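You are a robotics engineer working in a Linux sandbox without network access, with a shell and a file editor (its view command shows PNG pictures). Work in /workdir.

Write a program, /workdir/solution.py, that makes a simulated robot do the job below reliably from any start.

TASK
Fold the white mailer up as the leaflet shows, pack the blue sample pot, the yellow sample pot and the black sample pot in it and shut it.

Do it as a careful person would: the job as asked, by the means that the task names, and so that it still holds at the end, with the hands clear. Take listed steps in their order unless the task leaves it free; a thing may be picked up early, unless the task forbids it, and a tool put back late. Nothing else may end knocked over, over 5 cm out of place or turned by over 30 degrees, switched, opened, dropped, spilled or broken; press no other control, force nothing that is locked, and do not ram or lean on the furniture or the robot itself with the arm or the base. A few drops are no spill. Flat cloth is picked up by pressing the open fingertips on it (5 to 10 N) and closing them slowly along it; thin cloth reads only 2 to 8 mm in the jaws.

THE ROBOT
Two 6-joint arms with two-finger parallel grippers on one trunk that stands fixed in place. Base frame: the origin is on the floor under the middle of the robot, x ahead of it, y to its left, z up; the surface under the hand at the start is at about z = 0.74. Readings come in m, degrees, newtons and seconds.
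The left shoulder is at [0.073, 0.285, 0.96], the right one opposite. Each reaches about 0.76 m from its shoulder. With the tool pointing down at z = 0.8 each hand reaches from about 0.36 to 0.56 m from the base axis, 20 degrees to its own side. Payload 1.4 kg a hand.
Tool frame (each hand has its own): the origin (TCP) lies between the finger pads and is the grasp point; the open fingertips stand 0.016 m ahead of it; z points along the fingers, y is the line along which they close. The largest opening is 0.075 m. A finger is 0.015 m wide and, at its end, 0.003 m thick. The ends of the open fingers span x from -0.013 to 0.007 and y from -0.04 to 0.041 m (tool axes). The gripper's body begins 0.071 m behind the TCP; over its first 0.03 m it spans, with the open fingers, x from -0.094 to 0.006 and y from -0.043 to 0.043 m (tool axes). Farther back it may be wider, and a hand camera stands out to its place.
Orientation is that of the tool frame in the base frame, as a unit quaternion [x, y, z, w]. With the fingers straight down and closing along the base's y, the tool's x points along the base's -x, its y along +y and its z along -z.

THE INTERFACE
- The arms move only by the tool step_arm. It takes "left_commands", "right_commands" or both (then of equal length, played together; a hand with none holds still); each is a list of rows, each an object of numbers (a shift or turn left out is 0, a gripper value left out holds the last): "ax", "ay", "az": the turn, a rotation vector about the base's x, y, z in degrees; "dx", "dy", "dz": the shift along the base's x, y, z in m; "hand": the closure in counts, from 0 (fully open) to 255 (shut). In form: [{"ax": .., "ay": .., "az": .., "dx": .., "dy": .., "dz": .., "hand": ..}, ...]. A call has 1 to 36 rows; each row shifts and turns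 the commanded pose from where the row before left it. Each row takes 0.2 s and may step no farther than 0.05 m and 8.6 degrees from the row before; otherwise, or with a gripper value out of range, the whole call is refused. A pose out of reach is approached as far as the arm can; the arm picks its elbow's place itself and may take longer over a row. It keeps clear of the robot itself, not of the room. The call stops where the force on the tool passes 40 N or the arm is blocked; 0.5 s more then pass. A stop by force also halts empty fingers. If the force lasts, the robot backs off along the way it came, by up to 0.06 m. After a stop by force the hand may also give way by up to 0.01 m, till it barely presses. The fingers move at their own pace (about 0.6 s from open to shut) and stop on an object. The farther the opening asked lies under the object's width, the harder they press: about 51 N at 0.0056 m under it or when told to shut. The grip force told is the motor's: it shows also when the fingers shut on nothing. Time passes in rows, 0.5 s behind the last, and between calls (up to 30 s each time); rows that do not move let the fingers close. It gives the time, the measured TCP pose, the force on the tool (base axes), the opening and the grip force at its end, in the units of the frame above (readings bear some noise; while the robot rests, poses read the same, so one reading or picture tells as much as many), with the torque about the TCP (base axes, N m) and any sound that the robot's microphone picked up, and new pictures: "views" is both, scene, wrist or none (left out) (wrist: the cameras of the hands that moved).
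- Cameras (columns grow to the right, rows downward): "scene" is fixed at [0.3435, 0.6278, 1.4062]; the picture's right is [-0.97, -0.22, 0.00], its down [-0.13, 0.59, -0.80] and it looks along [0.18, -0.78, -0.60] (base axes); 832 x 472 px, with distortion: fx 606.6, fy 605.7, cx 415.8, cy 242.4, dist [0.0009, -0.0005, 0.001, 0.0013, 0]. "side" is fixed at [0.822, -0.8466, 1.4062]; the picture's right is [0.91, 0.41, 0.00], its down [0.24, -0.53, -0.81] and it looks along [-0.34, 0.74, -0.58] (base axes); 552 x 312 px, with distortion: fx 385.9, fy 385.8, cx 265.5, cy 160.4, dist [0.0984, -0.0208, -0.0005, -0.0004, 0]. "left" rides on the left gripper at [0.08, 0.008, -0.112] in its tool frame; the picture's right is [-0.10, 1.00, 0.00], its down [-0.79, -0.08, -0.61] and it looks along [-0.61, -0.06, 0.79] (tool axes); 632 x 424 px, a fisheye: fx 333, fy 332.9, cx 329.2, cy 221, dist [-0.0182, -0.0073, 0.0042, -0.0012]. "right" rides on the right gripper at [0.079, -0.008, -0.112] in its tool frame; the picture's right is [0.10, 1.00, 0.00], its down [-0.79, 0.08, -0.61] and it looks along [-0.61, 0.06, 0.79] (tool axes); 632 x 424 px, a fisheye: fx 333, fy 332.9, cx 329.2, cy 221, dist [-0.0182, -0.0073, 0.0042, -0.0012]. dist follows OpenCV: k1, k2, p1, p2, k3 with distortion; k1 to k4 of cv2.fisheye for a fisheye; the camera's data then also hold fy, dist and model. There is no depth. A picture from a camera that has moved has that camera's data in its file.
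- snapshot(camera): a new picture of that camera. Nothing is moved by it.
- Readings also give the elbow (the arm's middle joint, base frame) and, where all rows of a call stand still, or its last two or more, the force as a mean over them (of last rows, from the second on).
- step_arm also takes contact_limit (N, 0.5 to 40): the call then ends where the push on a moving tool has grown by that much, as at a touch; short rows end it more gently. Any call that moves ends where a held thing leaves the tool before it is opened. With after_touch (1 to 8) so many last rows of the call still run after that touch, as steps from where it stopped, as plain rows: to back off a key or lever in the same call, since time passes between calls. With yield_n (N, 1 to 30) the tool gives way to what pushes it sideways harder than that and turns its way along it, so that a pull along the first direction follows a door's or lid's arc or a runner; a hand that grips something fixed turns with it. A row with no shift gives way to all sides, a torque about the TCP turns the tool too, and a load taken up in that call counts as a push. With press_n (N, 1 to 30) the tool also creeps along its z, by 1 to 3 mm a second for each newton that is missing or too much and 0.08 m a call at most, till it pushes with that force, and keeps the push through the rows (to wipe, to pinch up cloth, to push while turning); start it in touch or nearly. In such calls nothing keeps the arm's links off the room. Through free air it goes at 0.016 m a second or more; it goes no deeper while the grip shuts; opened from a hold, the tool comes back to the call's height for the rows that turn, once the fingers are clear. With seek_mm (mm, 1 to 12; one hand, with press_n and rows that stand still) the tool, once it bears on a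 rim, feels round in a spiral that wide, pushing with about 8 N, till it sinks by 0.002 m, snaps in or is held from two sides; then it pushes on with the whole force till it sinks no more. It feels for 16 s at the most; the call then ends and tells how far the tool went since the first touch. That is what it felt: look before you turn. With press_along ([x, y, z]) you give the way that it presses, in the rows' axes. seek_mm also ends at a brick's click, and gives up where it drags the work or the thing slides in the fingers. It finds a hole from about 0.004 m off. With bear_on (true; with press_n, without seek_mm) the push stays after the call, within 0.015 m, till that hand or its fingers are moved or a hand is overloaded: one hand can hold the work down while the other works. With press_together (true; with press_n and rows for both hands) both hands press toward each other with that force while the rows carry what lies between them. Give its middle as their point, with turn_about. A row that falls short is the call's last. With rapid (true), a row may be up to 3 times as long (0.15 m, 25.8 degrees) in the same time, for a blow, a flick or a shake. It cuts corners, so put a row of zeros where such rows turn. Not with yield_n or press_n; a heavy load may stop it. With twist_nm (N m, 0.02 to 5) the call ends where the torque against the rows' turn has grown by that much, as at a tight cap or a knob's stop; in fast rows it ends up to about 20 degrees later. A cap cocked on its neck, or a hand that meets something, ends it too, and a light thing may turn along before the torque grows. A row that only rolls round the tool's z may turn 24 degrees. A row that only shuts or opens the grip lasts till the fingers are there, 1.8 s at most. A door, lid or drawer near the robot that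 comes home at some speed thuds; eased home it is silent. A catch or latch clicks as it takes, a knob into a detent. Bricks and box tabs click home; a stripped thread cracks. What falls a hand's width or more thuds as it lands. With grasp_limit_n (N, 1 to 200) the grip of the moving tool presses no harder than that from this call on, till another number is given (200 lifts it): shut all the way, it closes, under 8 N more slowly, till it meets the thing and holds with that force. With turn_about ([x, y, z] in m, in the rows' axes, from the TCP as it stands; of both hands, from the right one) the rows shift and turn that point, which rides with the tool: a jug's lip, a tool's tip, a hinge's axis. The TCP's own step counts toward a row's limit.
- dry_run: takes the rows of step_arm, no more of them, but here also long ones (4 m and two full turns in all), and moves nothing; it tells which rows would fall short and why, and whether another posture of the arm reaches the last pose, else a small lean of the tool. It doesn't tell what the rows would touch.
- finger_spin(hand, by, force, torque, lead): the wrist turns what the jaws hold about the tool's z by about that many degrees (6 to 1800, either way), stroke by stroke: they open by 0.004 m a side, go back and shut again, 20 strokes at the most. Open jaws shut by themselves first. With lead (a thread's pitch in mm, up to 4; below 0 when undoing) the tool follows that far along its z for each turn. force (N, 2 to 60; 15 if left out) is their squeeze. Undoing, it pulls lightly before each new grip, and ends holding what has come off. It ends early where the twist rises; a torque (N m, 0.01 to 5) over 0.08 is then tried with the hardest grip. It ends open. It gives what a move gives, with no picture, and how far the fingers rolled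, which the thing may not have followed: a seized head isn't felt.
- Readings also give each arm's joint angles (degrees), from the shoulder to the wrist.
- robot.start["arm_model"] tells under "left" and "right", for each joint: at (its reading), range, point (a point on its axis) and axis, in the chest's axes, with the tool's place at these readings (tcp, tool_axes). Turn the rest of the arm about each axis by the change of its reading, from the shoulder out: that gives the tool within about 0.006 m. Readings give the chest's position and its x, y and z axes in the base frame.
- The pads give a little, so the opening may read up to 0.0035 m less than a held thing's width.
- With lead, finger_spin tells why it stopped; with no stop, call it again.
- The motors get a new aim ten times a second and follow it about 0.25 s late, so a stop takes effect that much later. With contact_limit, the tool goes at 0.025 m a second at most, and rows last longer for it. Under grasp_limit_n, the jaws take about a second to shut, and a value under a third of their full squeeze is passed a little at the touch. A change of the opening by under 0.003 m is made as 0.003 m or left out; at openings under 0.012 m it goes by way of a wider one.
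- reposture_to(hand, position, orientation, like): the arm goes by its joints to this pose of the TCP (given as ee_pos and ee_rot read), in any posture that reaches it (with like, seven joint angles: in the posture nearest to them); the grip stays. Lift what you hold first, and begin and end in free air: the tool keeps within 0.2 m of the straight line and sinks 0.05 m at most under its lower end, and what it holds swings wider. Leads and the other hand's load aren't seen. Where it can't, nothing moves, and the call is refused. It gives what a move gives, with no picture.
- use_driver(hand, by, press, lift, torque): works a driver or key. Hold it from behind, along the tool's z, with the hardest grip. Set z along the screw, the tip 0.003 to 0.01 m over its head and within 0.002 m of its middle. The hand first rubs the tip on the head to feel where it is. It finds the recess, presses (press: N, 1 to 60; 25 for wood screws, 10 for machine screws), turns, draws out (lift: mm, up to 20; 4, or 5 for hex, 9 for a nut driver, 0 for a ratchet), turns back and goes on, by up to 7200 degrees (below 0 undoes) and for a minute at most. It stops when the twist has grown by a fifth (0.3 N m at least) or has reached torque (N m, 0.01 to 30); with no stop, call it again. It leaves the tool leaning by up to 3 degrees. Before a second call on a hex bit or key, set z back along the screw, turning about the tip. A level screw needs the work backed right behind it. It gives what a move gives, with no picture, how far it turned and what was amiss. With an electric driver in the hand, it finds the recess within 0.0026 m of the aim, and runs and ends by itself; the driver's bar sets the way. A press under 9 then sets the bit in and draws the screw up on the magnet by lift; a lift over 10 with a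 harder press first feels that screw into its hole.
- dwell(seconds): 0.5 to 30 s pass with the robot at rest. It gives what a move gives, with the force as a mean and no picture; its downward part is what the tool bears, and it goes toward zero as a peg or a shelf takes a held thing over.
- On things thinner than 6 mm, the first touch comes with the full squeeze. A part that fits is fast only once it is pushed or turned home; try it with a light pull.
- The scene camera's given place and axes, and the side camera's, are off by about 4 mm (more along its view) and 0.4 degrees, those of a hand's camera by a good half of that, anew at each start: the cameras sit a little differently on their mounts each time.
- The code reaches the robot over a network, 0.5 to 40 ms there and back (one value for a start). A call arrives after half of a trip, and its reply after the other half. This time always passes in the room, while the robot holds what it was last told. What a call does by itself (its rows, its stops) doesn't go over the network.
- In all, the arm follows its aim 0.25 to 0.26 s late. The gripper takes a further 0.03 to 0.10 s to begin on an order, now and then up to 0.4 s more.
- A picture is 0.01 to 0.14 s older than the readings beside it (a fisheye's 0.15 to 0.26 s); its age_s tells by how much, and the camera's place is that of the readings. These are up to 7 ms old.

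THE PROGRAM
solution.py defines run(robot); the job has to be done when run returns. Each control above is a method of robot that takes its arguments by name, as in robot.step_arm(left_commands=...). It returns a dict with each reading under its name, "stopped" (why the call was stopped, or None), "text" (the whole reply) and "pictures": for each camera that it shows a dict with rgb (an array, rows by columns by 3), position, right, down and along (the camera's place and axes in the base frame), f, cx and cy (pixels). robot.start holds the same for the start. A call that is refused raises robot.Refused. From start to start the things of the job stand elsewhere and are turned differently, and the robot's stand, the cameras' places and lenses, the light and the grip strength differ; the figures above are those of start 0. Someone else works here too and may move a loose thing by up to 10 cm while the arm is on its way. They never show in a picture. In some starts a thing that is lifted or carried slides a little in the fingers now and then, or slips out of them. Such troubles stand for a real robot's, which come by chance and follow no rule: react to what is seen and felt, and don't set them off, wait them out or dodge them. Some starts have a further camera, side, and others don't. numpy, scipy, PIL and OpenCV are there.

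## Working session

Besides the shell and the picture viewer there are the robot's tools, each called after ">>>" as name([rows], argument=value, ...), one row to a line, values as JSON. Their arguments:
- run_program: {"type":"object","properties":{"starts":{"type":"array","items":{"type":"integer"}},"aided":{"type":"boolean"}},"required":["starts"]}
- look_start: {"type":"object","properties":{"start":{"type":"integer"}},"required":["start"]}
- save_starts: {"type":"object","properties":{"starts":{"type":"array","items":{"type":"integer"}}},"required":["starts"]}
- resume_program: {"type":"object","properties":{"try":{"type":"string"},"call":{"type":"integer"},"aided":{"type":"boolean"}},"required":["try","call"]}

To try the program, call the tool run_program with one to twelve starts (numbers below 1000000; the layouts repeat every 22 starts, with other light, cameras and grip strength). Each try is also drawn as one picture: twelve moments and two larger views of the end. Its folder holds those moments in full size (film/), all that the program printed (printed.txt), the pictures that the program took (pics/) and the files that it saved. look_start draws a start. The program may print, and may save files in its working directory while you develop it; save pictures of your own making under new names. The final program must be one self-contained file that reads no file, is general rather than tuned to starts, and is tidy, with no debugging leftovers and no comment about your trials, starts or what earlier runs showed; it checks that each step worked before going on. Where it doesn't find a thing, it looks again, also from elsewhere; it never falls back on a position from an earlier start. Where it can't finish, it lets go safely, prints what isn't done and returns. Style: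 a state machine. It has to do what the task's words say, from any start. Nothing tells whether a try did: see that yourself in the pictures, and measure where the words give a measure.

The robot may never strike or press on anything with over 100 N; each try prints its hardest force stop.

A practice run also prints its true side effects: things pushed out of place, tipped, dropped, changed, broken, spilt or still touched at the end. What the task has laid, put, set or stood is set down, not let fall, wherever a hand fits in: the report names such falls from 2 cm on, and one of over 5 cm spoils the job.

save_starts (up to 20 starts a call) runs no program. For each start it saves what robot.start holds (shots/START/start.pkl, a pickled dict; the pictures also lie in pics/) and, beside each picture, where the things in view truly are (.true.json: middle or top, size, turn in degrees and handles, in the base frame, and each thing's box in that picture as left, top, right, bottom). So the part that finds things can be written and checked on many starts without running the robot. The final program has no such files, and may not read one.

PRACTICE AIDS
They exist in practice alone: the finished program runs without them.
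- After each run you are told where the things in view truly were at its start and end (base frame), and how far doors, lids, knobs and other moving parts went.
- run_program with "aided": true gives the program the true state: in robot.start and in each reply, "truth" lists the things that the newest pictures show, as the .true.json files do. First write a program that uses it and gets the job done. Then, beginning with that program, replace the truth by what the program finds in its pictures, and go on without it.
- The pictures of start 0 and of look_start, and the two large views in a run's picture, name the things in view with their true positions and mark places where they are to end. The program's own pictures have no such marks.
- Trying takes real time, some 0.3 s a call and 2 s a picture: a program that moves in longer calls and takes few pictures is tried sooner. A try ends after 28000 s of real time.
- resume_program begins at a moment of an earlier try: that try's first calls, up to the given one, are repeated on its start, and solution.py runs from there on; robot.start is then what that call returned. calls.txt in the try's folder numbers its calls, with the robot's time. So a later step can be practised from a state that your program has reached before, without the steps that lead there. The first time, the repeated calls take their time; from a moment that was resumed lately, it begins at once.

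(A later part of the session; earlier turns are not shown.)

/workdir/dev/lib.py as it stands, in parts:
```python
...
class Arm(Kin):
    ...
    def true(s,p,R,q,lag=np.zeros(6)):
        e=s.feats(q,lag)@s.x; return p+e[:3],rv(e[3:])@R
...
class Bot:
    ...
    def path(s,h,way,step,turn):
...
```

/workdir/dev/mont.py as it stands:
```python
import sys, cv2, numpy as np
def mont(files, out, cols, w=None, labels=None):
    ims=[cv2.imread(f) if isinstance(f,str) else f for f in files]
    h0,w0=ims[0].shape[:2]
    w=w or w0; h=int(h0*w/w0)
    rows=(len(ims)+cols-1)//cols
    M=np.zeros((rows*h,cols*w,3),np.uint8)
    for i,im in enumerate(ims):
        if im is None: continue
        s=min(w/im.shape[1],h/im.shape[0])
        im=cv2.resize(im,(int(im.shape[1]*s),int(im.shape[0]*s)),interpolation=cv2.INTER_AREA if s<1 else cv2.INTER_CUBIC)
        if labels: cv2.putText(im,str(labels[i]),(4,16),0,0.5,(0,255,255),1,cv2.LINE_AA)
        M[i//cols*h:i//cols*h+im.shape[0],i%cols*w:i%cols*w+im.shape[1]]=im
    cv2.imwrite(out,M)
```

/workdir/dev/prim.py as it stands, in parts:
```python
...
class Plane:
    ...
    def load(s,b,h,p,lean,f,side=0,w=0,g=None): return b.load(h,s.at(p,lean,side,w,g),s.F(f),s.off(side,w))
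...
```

```bash
cd /workdir; ls runs/077_start4 runs/064_start4 runs/073_start4; cat runs/077_start4/log.txt; for r in 046 052 064 068 073 075 076 077; do echo == $r; cat runs/${r}_start4/*.py 2>/dev/null | head -40; done; cat shots/4/pics/000_scene.true.json | head -c 3000
```

```text
runs/064_start4:
calls.txt
film
film.png
log.txt
pics
printed.txt
rec.pkl
shots.pkl
solution.py
state.pkl

runs/073_start4:
calls.txt
film
film.png
log.txt
pics
printed.txt
rec.pkl
shots.pkl
solution.py
state.pkl

runs/077_start4:
calls.txt
film
film.png
log.txt
pics
printed.txt
rec.pkl
shots.pkl
solution.py
state.pkl
tip [ 24.  -16.4 181.8] th 98 r 38.0 phi 32  #429 box ([0.443, 0.057, 0.743], -81.0, 1) {'llw': 103, 'l': 57, 'rlw': 172, 'tf': 89}
tip [ 28.6 -20.4 173.7] th 112 r 34.0 phi 31  #431 box ([0.45, 0.055, 0.741], -83.0, 0) {'llw': 103, 'l': 58, 'rlw': 172, 'tf': 103}
tip [ 30.1 -21.3 173.5] th 114 r 33.0 phi 31  #433 box ([0.452, 0.055, 0.741], -84.0, 0) {'llw': 103, 'l': 58, 'rlw': 172, 'tf': 105}
tip [ 25.1 -13.  172. ] th 113 r 38.0 phi 20  #435 box ([0.459, 0.053, 0.744], -85.0, 1) {'llw': 103, 'l': 69, 'rlw': 172, 'tf': 106}
tip [ 19.6 -14.  205.2] th 67 r 47.0 phi 19  #437 box ([0.457, 0.054, 0.744], -85.0, 2) {'llw': 103, 'l': 69, 'rlw': 172, 'tf': 103}
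[0.4512 0.0496 0.74  ] 10.188341302270757
#438 l (-26 -1 108) e=(2 -1 5) F=(-0 1 1) w=0.0
  #439 box ([0.456, 0.054, 0.744], -85.0, 2) {'llw': 103, 'l': 69, 'rlw': 172, 'tf': 103}
  #441 box ([0.46, 0.02, 0.741], -86.0, 0) {'llw': 103, 'l': 68, 'rlw': 103, 'tf': 103}
#442 l (-32 -1 78) e=(5 -4 8) F=(-4 5 2) w=0.0
  #443 box ([0.46, 0.021, 0.741], -86.0, 0) {'llw': 103, 'l': 84, 'rlw': 103, 'tf': 95}
#444 l (-36 3 63) e=(12 -10 20) F=(1 1 7) w=0.0
  #445 box ([0.456, 0.024, 0.741], -86.0, 0) {'llw': 103, 'l': 91, 'rlw': 103, 'tf': 88}
#447 l (-34 0 135) e=(1 0 -2) F=(0 -0 -1) w=0.0
  #448 box ([0.456, 0.024, 0.741], -86.0, 0) {'llw': 103, 'l': 91, 'rlw': 103, 'tf': 88}
  #451 box ([0.456, 0.024, 0.741], -86.0, 0) {'llw': 103, 'l': 91, 'rlw': 103, 'tf': 88}
== 046
import sys; sys.path.insert(0,'/workdir/dev')
from prim import *
def run(robot): main(robot,job,resume=('045_start4',90))
def job(b):
    B=place(b,Box(.40,-.09,0)); park(b,'left')
    h='right'; pl=lambda p:Plane(B,(-61.5,35),(-1,0),-90,p)
    pinch_up(b,h,pl(0),62.8); b.angles(h); B=found(b); P=pl(20)
    take(b,h,P,62.8,20); b.angles(h); stroke(b,h,P,46,95,47,12); b.angles(h); let(b,h,P,95,47,50); a=now(b.angles(h),'fw'); B=found(b); P=pl(20)
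    b.one(h,[P.at(arc(a,47),90-a),P.at(arc(a,20),90-a)+(.01,),P.at(arc(a,20),90-a,g=255),(None,),(None,)]); b.angles(h)
    stroke(b,h,P,a,138,20,6,7); b.angles(h); wait(b,20); b.angles(h); let(b,h,P,138,20,80); b.one(h,[P.at(arc(80,110),10)]); b.angles(h,'side')
== 052
import sys; sys.path.insert(0,'/workdir/dev')
from prim import *
def run(robot): main(robot,job,resume=('051_start4',161))
def job(b):
    B=b.v['B']
    fold(b,'left',lambda p:Plane(B,(244,20),(1,0),-90,p),56.7,27,100,15,52); park(b,'left'); B=found(b)
    fold(b,'right',lambda p:Plane(B,(-61.5,35),(-1,0),-90,p),62.8,21,143,20,84,20); B=found(b)
    tow(b,'right',B,Box(.38,-.075,-87),-61.5,-70,tool(-90,0)); park(b,'right'); B=found(b); b.angles('side')
== 064
import sys; sys.path.insert(0,'/workdir/dev')
from prim import *
def run(robot): main(robot,job,resume=('062_start4',234))
def job(b):
    B=b.v['B']; b.v['keys']='bw fw row rwt riw low lwt liw'.split(); T=Box(.38,.09,-90); o='left'
    side_flap(b,'right',B); park(b,'right')
    b.one(o,[wall(T,o,38)],step=.015,quiet=True); b.one(o,[(None,None,G(30)),(None,),wall(T,o,100)],quiet=True); b.v['B']=T; found(b)
    for h,y in(('left',0),):
        m=M[h]
        pl=lambda B,p:Plane(B,(88,90*m),(0,m),0,p)
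        a=lift(b,h,pl,56,h[0]+'be') or 20; B=b.v['B']
        fold(b,h,lambda p:pl(B,p),56,a,143,23,80,6); B=found(b)
        front_ear(b,h,B,Box(.38,y,-90)); B=found(b)
    park(b); B=found(b); b.angles('side','scene')
    back_wall(b,b.v['B'],N=10); B=found(b)
    roll(b,'right',B); park(b,'right'); let_go(b,'left'); B=found(b)
    w=hold_wall(b,'right',B,N=9); B=found(b)
    roll(b,'left',B,look='scene'); park(b,'left'); let_go(b,'right'); b.angles('side','scene')
== 068
import sys; sys.path.insert(0,'/workdir/dev')
from prim import *
def run(robot): main(robot,job,resume=('067_start4',341))
def job(b):
    B=b.v['B']
    seat(b,'right',B); park(b,'right'); let_go(b,'left'); B=found(b)
    w=hold_wall(b,'right',B,N=9); B=found(b)
    roll(b,'left',B,look='scene'); park(b,'left'); let_go(b,'right'); b.angles('side','scene')
== 073
import sys; sys.path.insert(0,'/workdir/dev')
from prim import *
def run(robot): main(robot,job,resume=('068_start4',364))
def job(b):
    B=b.v['B']; h='left'; m=1
    P=Plane(B,(-24,93.2*m),(0,m),0,20); n=b.v['clicks']; look='scene'
    b.one(h,[P.at((-4,18),0,g=G(16)),(None,)]); b.angles(look)
    b.one(h,[(None,None,255)],grasp_limit_n=4); print(b.r['left_finger_force']); b.angles(look)
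    b.one(h,[P.load(b,h,(-3.4,10),0,(0,-6))],step=.004); b.angles(look)
    b.one(h,[P.at((-3.4,12),0)],quiet=True);b.angles(look)
    b.one(h,[P.at((-3.4,14),0,g=G(26)),(None,)],quiet=True); b.one(h,[P.at((-3.4,100),0)],grasp_limit_n=200,quiet=True); b.angles(look)
    seat(b,h,B,look='scene')
    park(b,h); let_go(b,'right'); b.angles('side','scene')
== 075
import sys; sys.path.insert(0,'/workdir/dev')
from prim import *
def run(robot): main(robot,job,resume=('073_start4',385))
def job(b):
    B=b.v['B']=Box(.382,.026,-88); b.v['keys']='l tf llw rlw'.split(); b.v['A']=dict(TRAY,tf=50)
    hold_lid(b,'right',B); b.angles('side'); crease_wing(b,'left',B); flatten_wing(b,'left',B)
== 076
import sys; sys.path.insert(0,'/workdir/dev')
from prim import *
def run(robot): main(robot,job,resume=('075_start4',401))
def job(b):
    B=b.v['B']; h='right'; b.v['A']=dict(TRAY,tf=44,llw=172)
    b.one(h,[clamp(B,h,61.5-14,64,28,G(28)),(None,),clamp(B,h,61.5-14,160,28)],grasp_limit_n=200,quiet=True)
    crease_wing(b,h,B); flatten_wing(b,h,B); grip(b,h,40); b.v['A']=dict(TRAY,tf=44,llw=95,rlw=172)
    leave_lid(b,'left',B,30); b.angles('scene')
    rel=b.v['rel']=riding(b,h,B); T=Box(.44,.05,-78); b.v['A']=None
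    b.one(h,[placed(rel,between(B,T,t,(0,0,0))) for t in(.33,.67,1)],step=.012); b.angles('side'); B=b.v['B']=T
    for ps in((80,70,62),(55,48),(40,32)):
        b.one(h,[placed(rel,Lid(B,p)) for p in ps],turn=4); b.angles('side')
    b.v['A']=dict(TRAY,tf=100,llw=90,rlw=172,l=60)
    tuck(b,B,rel)
== 077
import sys; sys.path.insert(0,'/workdir/dev')
from prim import *
def run(robot): main(robot,job,resume=('076_start4',426))
def job(b):
    B=b.v['B']; rel=b.v['rel']; b.v['A']=None
    tuck(b,B,rel); B=b.v['B']=Lid(carried(b,'right',rel),160) if 0 else B
    shut(b,B,rel)
{"time_s": 0.0, "things": [{"name": "white mailer", "centre": [0.427, -0.021, 0.741], "size": [0.186, 0.123, 0.003], "yaw": -105.0, "tilt": 0, "foot_top_z": [0.74, 0.743], "box": [435, 220, 517, 309]}, {"name": "blue sample pot", "centre": [0.575, 0.373, 0.752], "size": [0.043, 0.043, 0.024], "yaw": 164.0, "tilt": 0, "foot_top_z": [0.74, 0.764], "box": [324, 397, 351, 425]}, {"name": "white mailer inside", "top": [0.431, -0.022, 0.743], "size": [0.142, 0.096], "yaw": -105.0}, {"name": "yellow sample pot", "centre": [0.455, -0.353, 0.752], "size": [0.043, 0.043, 0.024], "yaw": 140.0, "tilt": 0, "foot_top_z": [0.74, 0.764]}, {"name": "black sample pot", "centre": [0.515, -0.263, 0.752], "size": [0.043, 0.043, 0.024], "yaw": 137.0, "tilt": 0, "foot_top_z": [0.74, 0.764], "box": [469, 161, 483, 178]}, {"name": "white mailer right inner wall", "centre": [0.377, -0.209, 0.741], "handles": [[0.371, -0.231, 0.741]], "moves": "turns", "axis": [-0.97, 0.26, 0.0], "pivot": [0.385, -0.179, 0.741], "now": 0.0, "shut_open": [90.0, 0.0], "box": [498, 199, 520, 211]}, {"name": "white mailer right wall top", "centre": [0.386, -0.176, 0.741], "moves": "turns", "axis": [-0.97, 0.26, 0.0], "pivot": [0.387, -0.172, 0.741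], "now": 0.0, "shut_open": [90.0, 0.0], "box": [497, 202, 513, 210]}, {"name": "white mailer left front ear", "centre": [0.369, 0.116, 0.741], "handles": [[0.378, 0.136, 0.741]], "moves": "turns", "axis": [0.97, -0.26, 0.0], "pivot": [0.36, 0.09, 0.741], "now": -0.0, "shut_open": [90.0, 0.0], "box": [473, 308, 513, 342]}, {"name": "white mailer right outer wall", "centre": [0.395, -0.142, 0.741], "moves": "turns", "axis": [-0.97, 0.26, 0.0], "pivot": [0.403, -0.111, 0.741], "now": 0.0, "shut_open": [90.0, 0.0], "box": [482, 203, 504, 228]}, {"name": "white mailer right front ear", "centre": [0.308, -0.111, 0.741], "handles": [[0.307, -0.133, 0.741]], "moves": "turns", "axis": [-0.97, 0.26, 0.0], "pivot": [0.314, -0.084, 0.741], "now": -0.0, "shut_open": [90.0, 0.0]}, {"name": "white mailer front wall", "centre": [0.338, 0.003, 0.741], "moves": "turns", "axis": [0.26, 0.97, 0.0], "pivot": [0.368, -0.005, 0.741], "now": 0.0, "shut_open": [90.0, 0.0], "box": [486, 265, 527, 325]}, {"name": "white mailer right back ear", "centre": [0.486, -0.158, 0.741], "handles": [[0.476, -0.178, 0.741]], "moves": "turns", "axis": [-0.97, 0.26, 0.0], "pivot": [0.495, -0.132, 0.741], "now": 0.0, "shut_open": [90.0, 0.0], "box": [459, 196, 492, 220]}, {"name": "white mailer left outer wall", "centre": [0.459, 0.1, 0.741], "moves": "turns", "axis": [0.97, -0.26, 0.0], "pivot": [0.451, 0.069, 0.741], "now": 0.0, "shut_open": [90.0, 0.0], "box": [416, 277, 485, 333]}, {"name": "white mailer left wall top", "centre": [0.468, 0.133, 0.741], "moves": "turns", "axis": [0.97, -0.26, 0.0], "pivot": [0.467, 0.13, 0.741], "now": 0.0, "shut_open": [90.0, 0.0], "box": [416, 300, 467, 334]}, {"name": "white mailer left inner wall", "centre": [0.477, 0.166, 0.741], "handles": [[0.483, 
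```

View /workdir/start0/pics/000_scene.png

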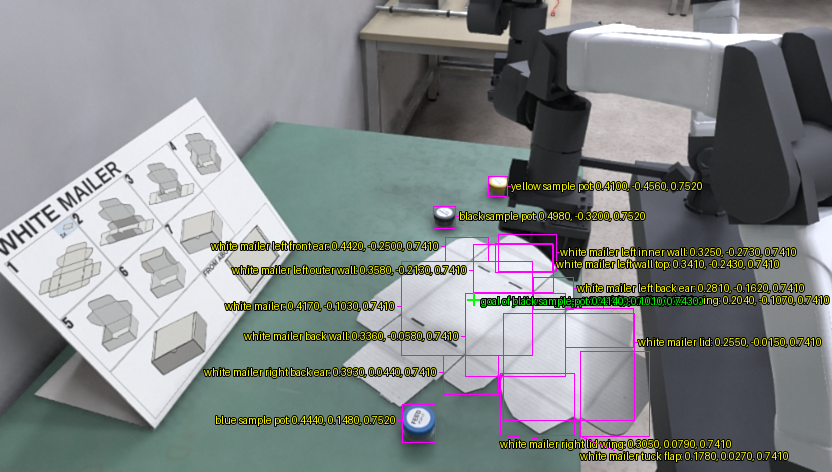

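```bash
cd /workdir; cat dev/top.py; python3 - <<'E'
import sys; sys.path.insert(0,'dev')
from mont import *
import pickle,glob,json
ims=[]
for i in range(24):
    s=pickle.load(open(f'shots/{i}/start.pkl','rb')); ims.append(s['pictures']['scene']['rgb'][...,::-1].copy())
    T={}
    for f in glob.glob(f'shots/{i}/pics/*.true.json'):
        for t in json.load(open(f))['things']: T[t['name']]=t
    c=s['pictures']['scene']
    print(i,list(s['pictures']),np.round(c['position'],2),round(c['f']),c['rgb'].shape[:2],'|',T['white mailer']['centre'][:2],T['white mailer']['yaw'],[(k[0:3],T[k]['centre'][:2]) for k in T if 'pot' in k and 'goal' not in k],[ (k,T[k].get('centre')) for k in T if 'pot' not in k and 'mailer' not in k])
mont(ims,'dev/m1.png',4,480,list(range(24)))
E
```

```text
import sys; sys.path.insert(0,'/workdir/dev')
from lib import *
from mont import *
def top(c,x0=.1,x1=1.0,y0=-.6,y1=.6,s=.004,z=.74):
    X,Y=np.meshgrid(np.arange(x1,x0,-s),np.arange(y1,y0,-s),indexing='ij'); P=np.stack([X,Y,0*X+z],-1)
    q=project(c,P).astype(np.float32); im=cv2.remap(c['rgb'],q[...,0],q[...,1],cv2.INTER_LINEAR); im[(P-c['position'])@np.array(c['along'])<.02]=0
    return im[...,::-1].copy()
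if __name__=='__main__':
    ims=[]
    for i in range(22):
        st=pickle.load(open(f'/workdir/shots/{i}/start.pkl','rb')); im=top(st['pictures']['scene'])
        for x in(.2,.4,.7): cv2.line(im,(0,int((1-x)/.004)),(300,int((1-x)/.004)),(0,0,255),1)
        cv2.line(im,(150,0),(150,225),(0,0,255),1); ims.append(im)
    mont(ims,'/workdir/dev/m1.png',5,300,list(range(22)))
0 ['scene', 'right', 'left', 'side'] [0.34 0.63 1.41] 607 (472, 832) | [0.417, -0.103] 61.0 [('blu', [0.444, 0.148]), ('yel', [0.41, -0.456]), ('bla', [0.498, -0.32])] []
1 ['scene', 'right', 'left', 'side'] [0.35 0.71 1.46] 506 (472, 832) | [0.452, 0.123] -71.0 [('blu', [0.558, 0.372]), ('yel', [0.564, -0.135]), ('bla', [0.472, -0.194])] []
2 ['scene', 'right', 'left', 'side'] [0.34 0.58 1.5 ] 548 (472, 832) | [0.322, 0.064] -87.0 [('blu', [0.557, 0.288]), ('yel', [0.468, -0.166]), ('bla', [0.585, -0.104])] []
3 ['scene', 'right', 'left', 'side'] [0.15 0.63 1.38] 646 (472, 832) | [0.448, -0.006] -110.0 [('blu', [0.448, 0.297]), ('yel', [0.303, -0.274]), ('bla', [0.512, -0.209])] []
4 ['scene', 'right', 'left', 'side'] [0.37 0.54 1.6 ] 472 (472, 832) | [0.427, -0.021] -105.0 [('blu', [0.575, 0.373]), ('yel', [0.455, -0.353]), ('bla', [0.515, -0.263])] []
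5 ['scene', 'right', 'left', 'side'] [ 0.08 -0.42  1.65] 432 (472, 832) | [0.441, 0.146] 99.0 [('blu', [0.616, 0.36]), ('yel', [0.573, -0.091]), ('bla', [0.513, -0.16])] []
6 ['scene', 'right', 'left', 'side'] [0.21 0.61 1.54] 496 (472, 832) | [0.449, -0.068] -14.0 [('blu', [0.325, 0.289]), ('yel', [0.414, -0.277]), ('bla', [0.347, -0.359])] []
7 ['scene', 'right', 'left', 'side'] [ 0.24 -0.55  1.65] 391 (472, 832) | [0.431, 0.142] -103.0 [('blu', [0.529, 0.451]), ('yel', [0.501, -0.094]), ('bla', [0.678, -0.238])] []
8 ['scene', 'right', 'left', 'side'] [ 0.2  -0.71  1.36] 643 (472, 832) | [0.543, 0.158] 87.0 [('blu', [0.393, 0.35]), ('yel', [0.659, -0.275]), ('bla', [0.451, -0.215])] []
9 ['scene', 'right', 'left', 'side'] [0.27 1.04 1.64] 646 (472, 832) | [0.367, -0.077] -57.0 [('blu', [0.37, 0.309]), ('yel', [0.583, -0.261]), ('bla', [0.548, -0.378])] []
10 ['scene', 'right', 'left', 'side'] [0.36 0.47 1.63] 499 (472, 832) | [0.412, -0.077] -106.0 [('blu', [0.348, 0.216]), ('yel', [0.345, -0.417]), ('bla', [0.464, -0.329])] []
11 ['scene', 'right', 'left', 'side'] [-0.05  1.31  1.88] 646 (472, 832) | [0.419, -0.021] 11.0 [('blu', [0.412, 0.362]), ('yel', [0.439, -0.28]), ('bla', [0.346, -0.315])] []
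12 ['scene', 'right', 'left', 'side'] [0.4  0.67 1.53] 514 (472, 832) | [0.444, 0.037] -73.0 [('blu', [0.575, 0.356]), ('yel', [0.63, -0.191]), ('bla', [0.718, -0.178])] []
13 ['scene', 'right', 'left', 'side'] [0.45 0.52 1.57] 530 (472, 832) | [0.372, -0.089] -84.0 [('blu', [0.261, 0.186]), ('yel', [0.3, -0.402]), ('bla', [0.395, -0.406])] []
14 ['scene', 'right', 'left', 'side'] [0.12 0.81 1.46] 513 (472, 832) | [0.505, 0.151] 147.0 [('blu', [0.425, 0.482]), ('yel', [0.349, -0.338]), ('bla', [0.583, -0.189])] []
15 ['scene', 'right', 'left', 'side'] [0.29 0.72 1.35] 620 (472, 832) | [0.462, -0.026] -42.0 [('blu', [0.417, 0.255]), ('yel', [0.507, -0.317]), ('bla', [0.338, -0.285])] []
16 ['scene', 'right', 'left', 'side'] [ 0.63 -0.6   1.65] 504 (472, 832) | [0.488, -0.087] -17.0 [('blu', [0.256, 0.108]), ('yel', [0.372, -0.419]), ('bla', [0.571, -0.359])] []
17 ['scene', 'right', 'left', 'side'] [-0.02  1.1   1.66] 646 (472, 832) | [0.447, 0.221] 85.0 [('blu', [0.26, 0.444]), ('yel', [0.435, -0.225]), ('bla', [0.592, -0.186])] []
18 ['scene', 'right', 'left', 'side'] [0.13 0.84 1.69] 646 (472, 832) | [0.472, 0.069] 161.0 [('blu', [0.457, 0.253]), ('yel', [0.656, -0.401]), ('bla', [0.444, -0.396])] []
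19 ['scene', 'right', 'left', 'side'] [-0.01 -1.09  1.57] 646 (472, 832) | [0.394, -0.077] -58.0 [('blu', [0.426, 0.182]), ('yel', [0.3, -0.312]), ('bla', [0.354, -0.438])] []
20 ['scene', 'right', 'left', 'side'] [0.26 1.18 1.6 ] 646 (472, 832) | [0.555, 0.092] 79.0 [('blu', [0.473, 0.445]), ('yel', [0.563, -0.227]), ('bla', [0.657, -0.267])] []
21 ['scene', 'right', 'left', 'side'] [0.56 0.72 1.48] 596 (472, 832) | [0.446, -0.058] 4.0 [('blu', [0.27, 0.347]), ('yel', [0.394, -0.329]), ('bla', [0.429, -0.26])] []
22 ['scene', 'right', 'left', 'side'] [0.82 0.3  1.63] 459 (472, 832) | [0.417, -0.103] 61.0 [('blu', [0.444, 0.148]), ('yel', [0.41, -0.456]), ('bla', [0.498, -0.32])] []
23 ['scene', 'right', 'left', 'side'] [ 0.26 -0.55  1.63] 613 (472, 832) | [0.452, 0.123] -71.0 [('blu', [0.558, 0.372]), ('yel', [0.564, -0.135]), ('bla', [0.472, -0.194])] []
```

View /workdir/dev/m1.png

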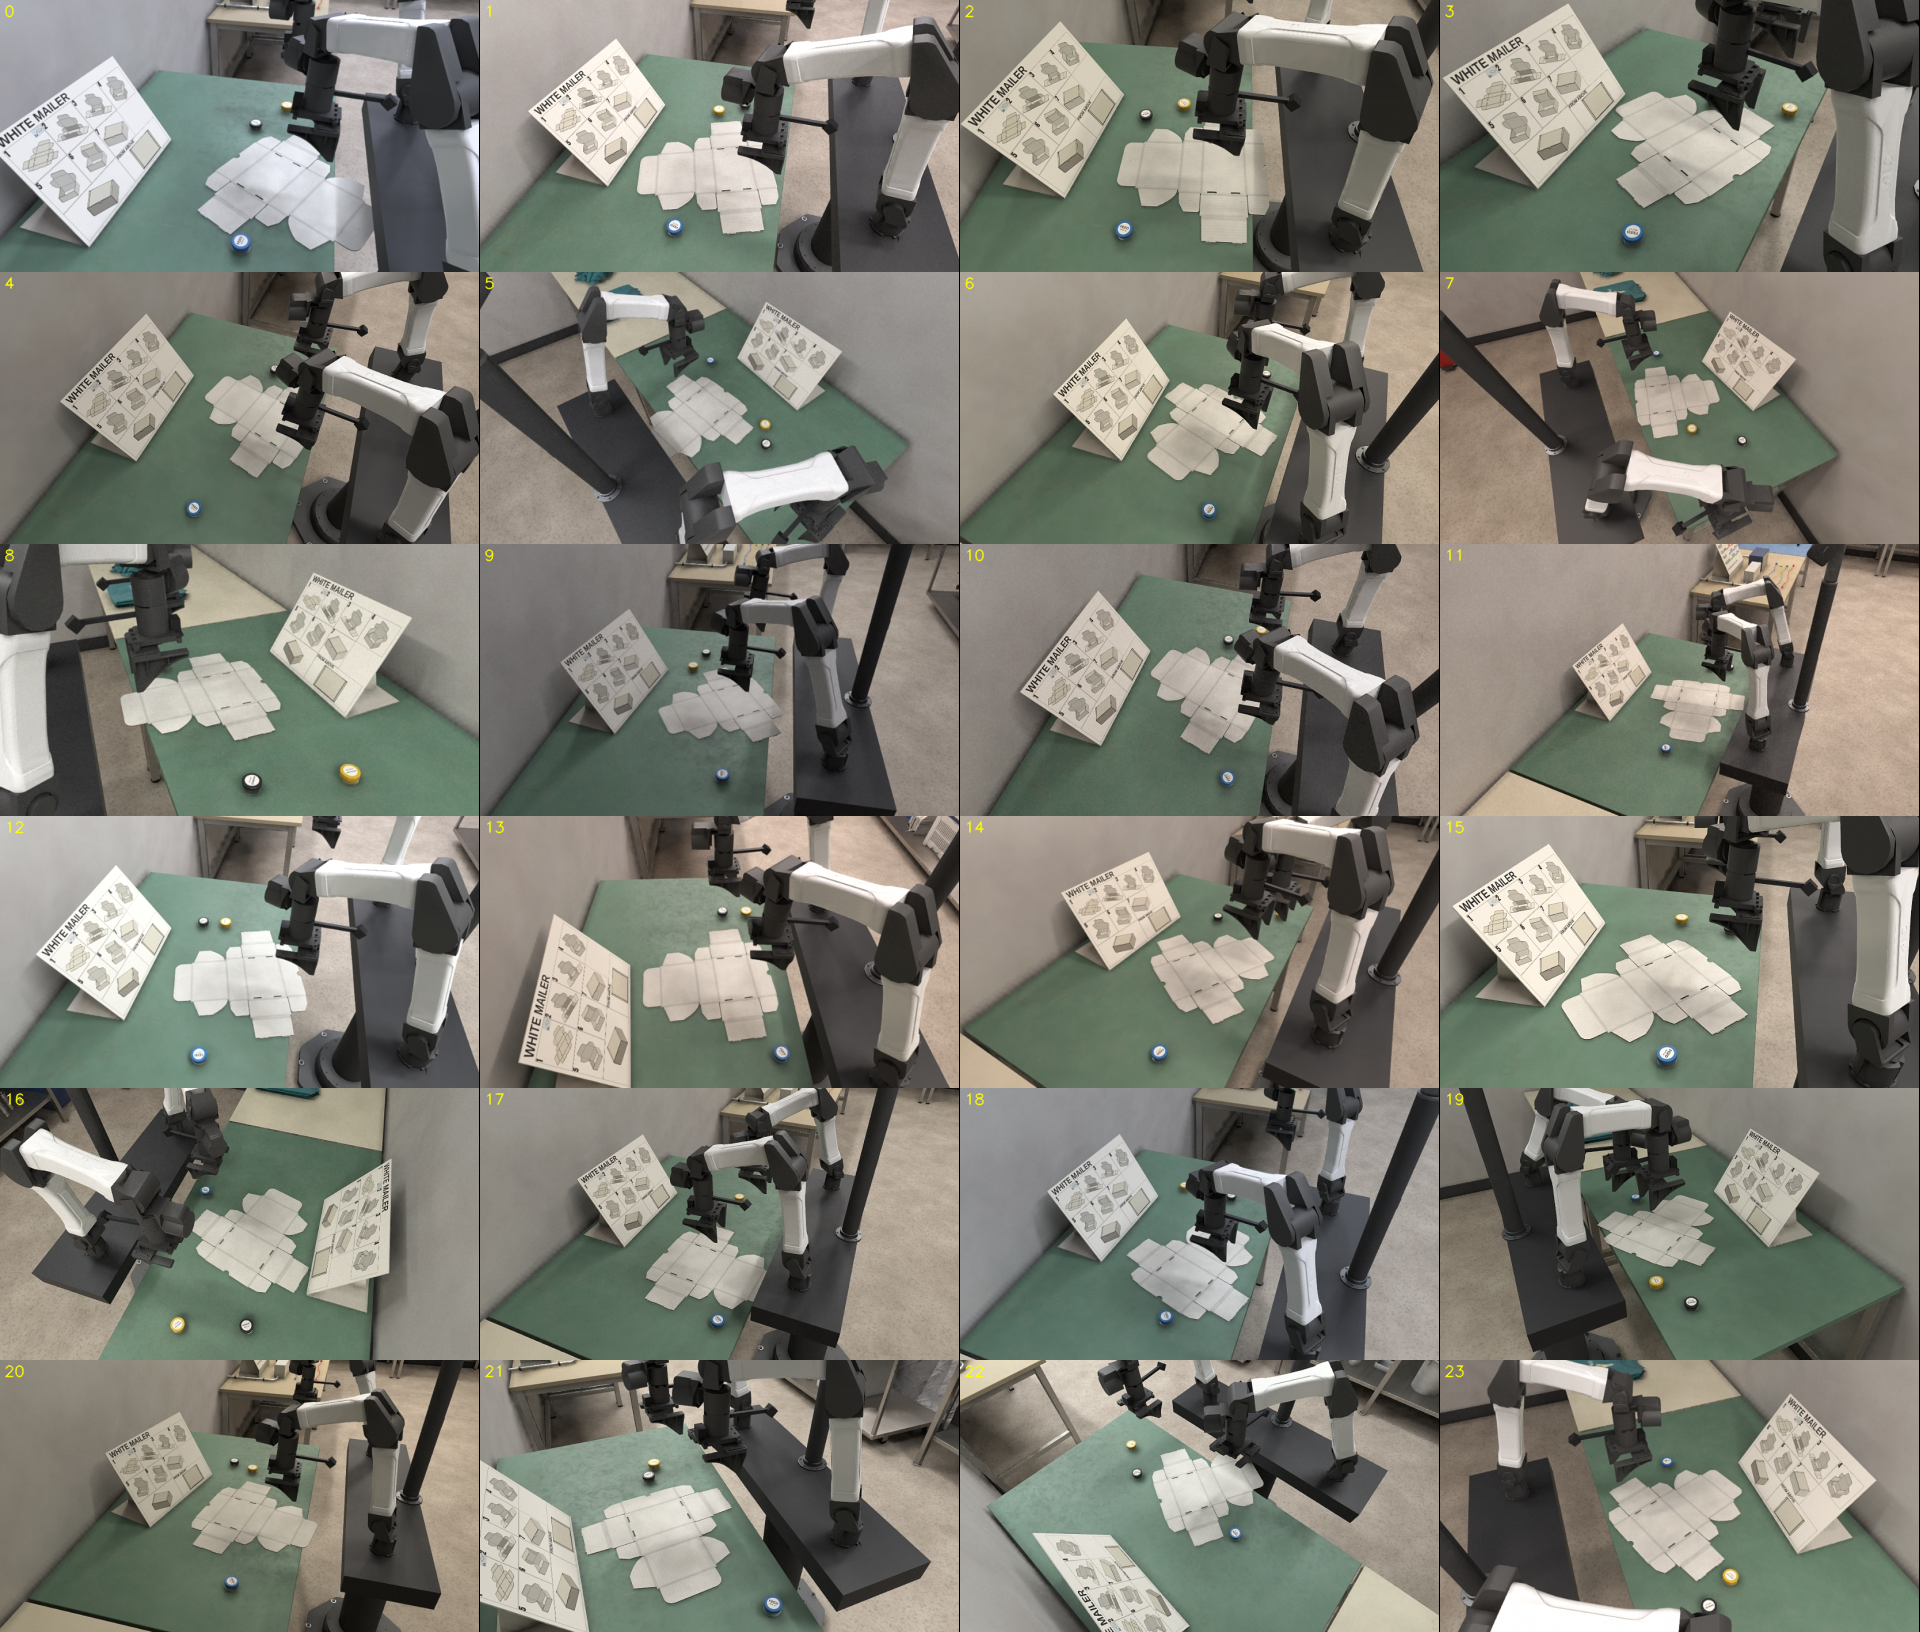

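```bash
cd /workdir; python3 - <<'E'
import sys; sys.path.insert(0,'dev')
from mont import *
import pickle,glob
L=[]
for r in sorted(glob.glob('runs/0[4-7]*')):
    try: S=pickle.load(open(r+'/shots.pkl','rb'))
    except Exception as e: continue
    from collections import Counter
    print(r[5:8],dict(Counter(s['cam'] for s in S)),end='; ')
    L+=[(r[5:8],s) for s in S if s['cam'] in('left','right') and r[5:8]>='051']
print(len(L))
L=L[::max(1,len(L)//9)][:9]
mont([s['pic']['rgb'][...,::-1].copy() for r,s in L],'dev/m1.png',3,600,[f"{r} {s['n']} {s['cam']}" for r,s in L])
E
```

```text
040 {'scene': 1, 'side': 1, 'right': 17}; 041 {'scene': 6, 'side': 6, 'right': 26}; 042 {'scene': 10, 'side': 2, 'right': 10}; 043 {'right': 9, 'scene': 1, 'side': 2}; 044 {'right': 14, 'side': 1}; 045 {'scene': 2, 'side': 2}; 046 {'scene': 6, 'side': 7, 'right': 8}; 047 {'right': 6, 'scene': 3, 'side': 5, 'left': 4}; 048 {'right': 11, 'scene': 3, 'side': 5, 'left': 7}; 049 {'right': 16}; 050 {'right': 6, 'scene': 4, 'side': 4, 'left': 7}; 051 {'right': 6, 'scene': 4, 'side': 4, 'left': 6}; 052 {'left': 3, 'scene': 3, 'side': 4, 'right': 3}; 053 {'right': 9, 'scene': 9, 'side': 13, 'left': 5}; 054 {'right': 6, 'scene': 4, 'side': 6, 'left': 2}; 055 {'side': 15, 'scene': 1, 'right': 1}; 056 {'side': 8}; 057 {'side': 12}; 058 {'scene': 1, 'side': 8}; 059 {'side': 6}; 060 {'scene': 10, 'side': 4}; 061 {'right': 11, 'scene': 14, 'side': 18, 'left': 11}; 062 {'right': 5, 'scene': 21, 'side': 35, 'left': 5}; 063 {'side': 11, 'scene': 1}; 064 {'side': 31, 'scene': 8, 'left': 5}; 065 {'side': 7}; 066 {'side': 8}; 067 {'side': 4}; 068 {'side': 5, 'scene': 9}; 069 {'scene': 7, 'side': 1}; 070 {'scene': 5, 'side': 1}; 071 {'scene': 9, 'side': 1}; 072 {'scene': 8, 'side': 1}; 073 {'scene': 8, 'side':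 1}; 074 {'scene': 2, 'side': 1}; 075 {'side': 6}; 076 {'side': 13, 'scene': 1}; 077 {'side': 11, 'scene': 1}; 078 {'scene': 7}; 079 {'side': 8}; 78
```

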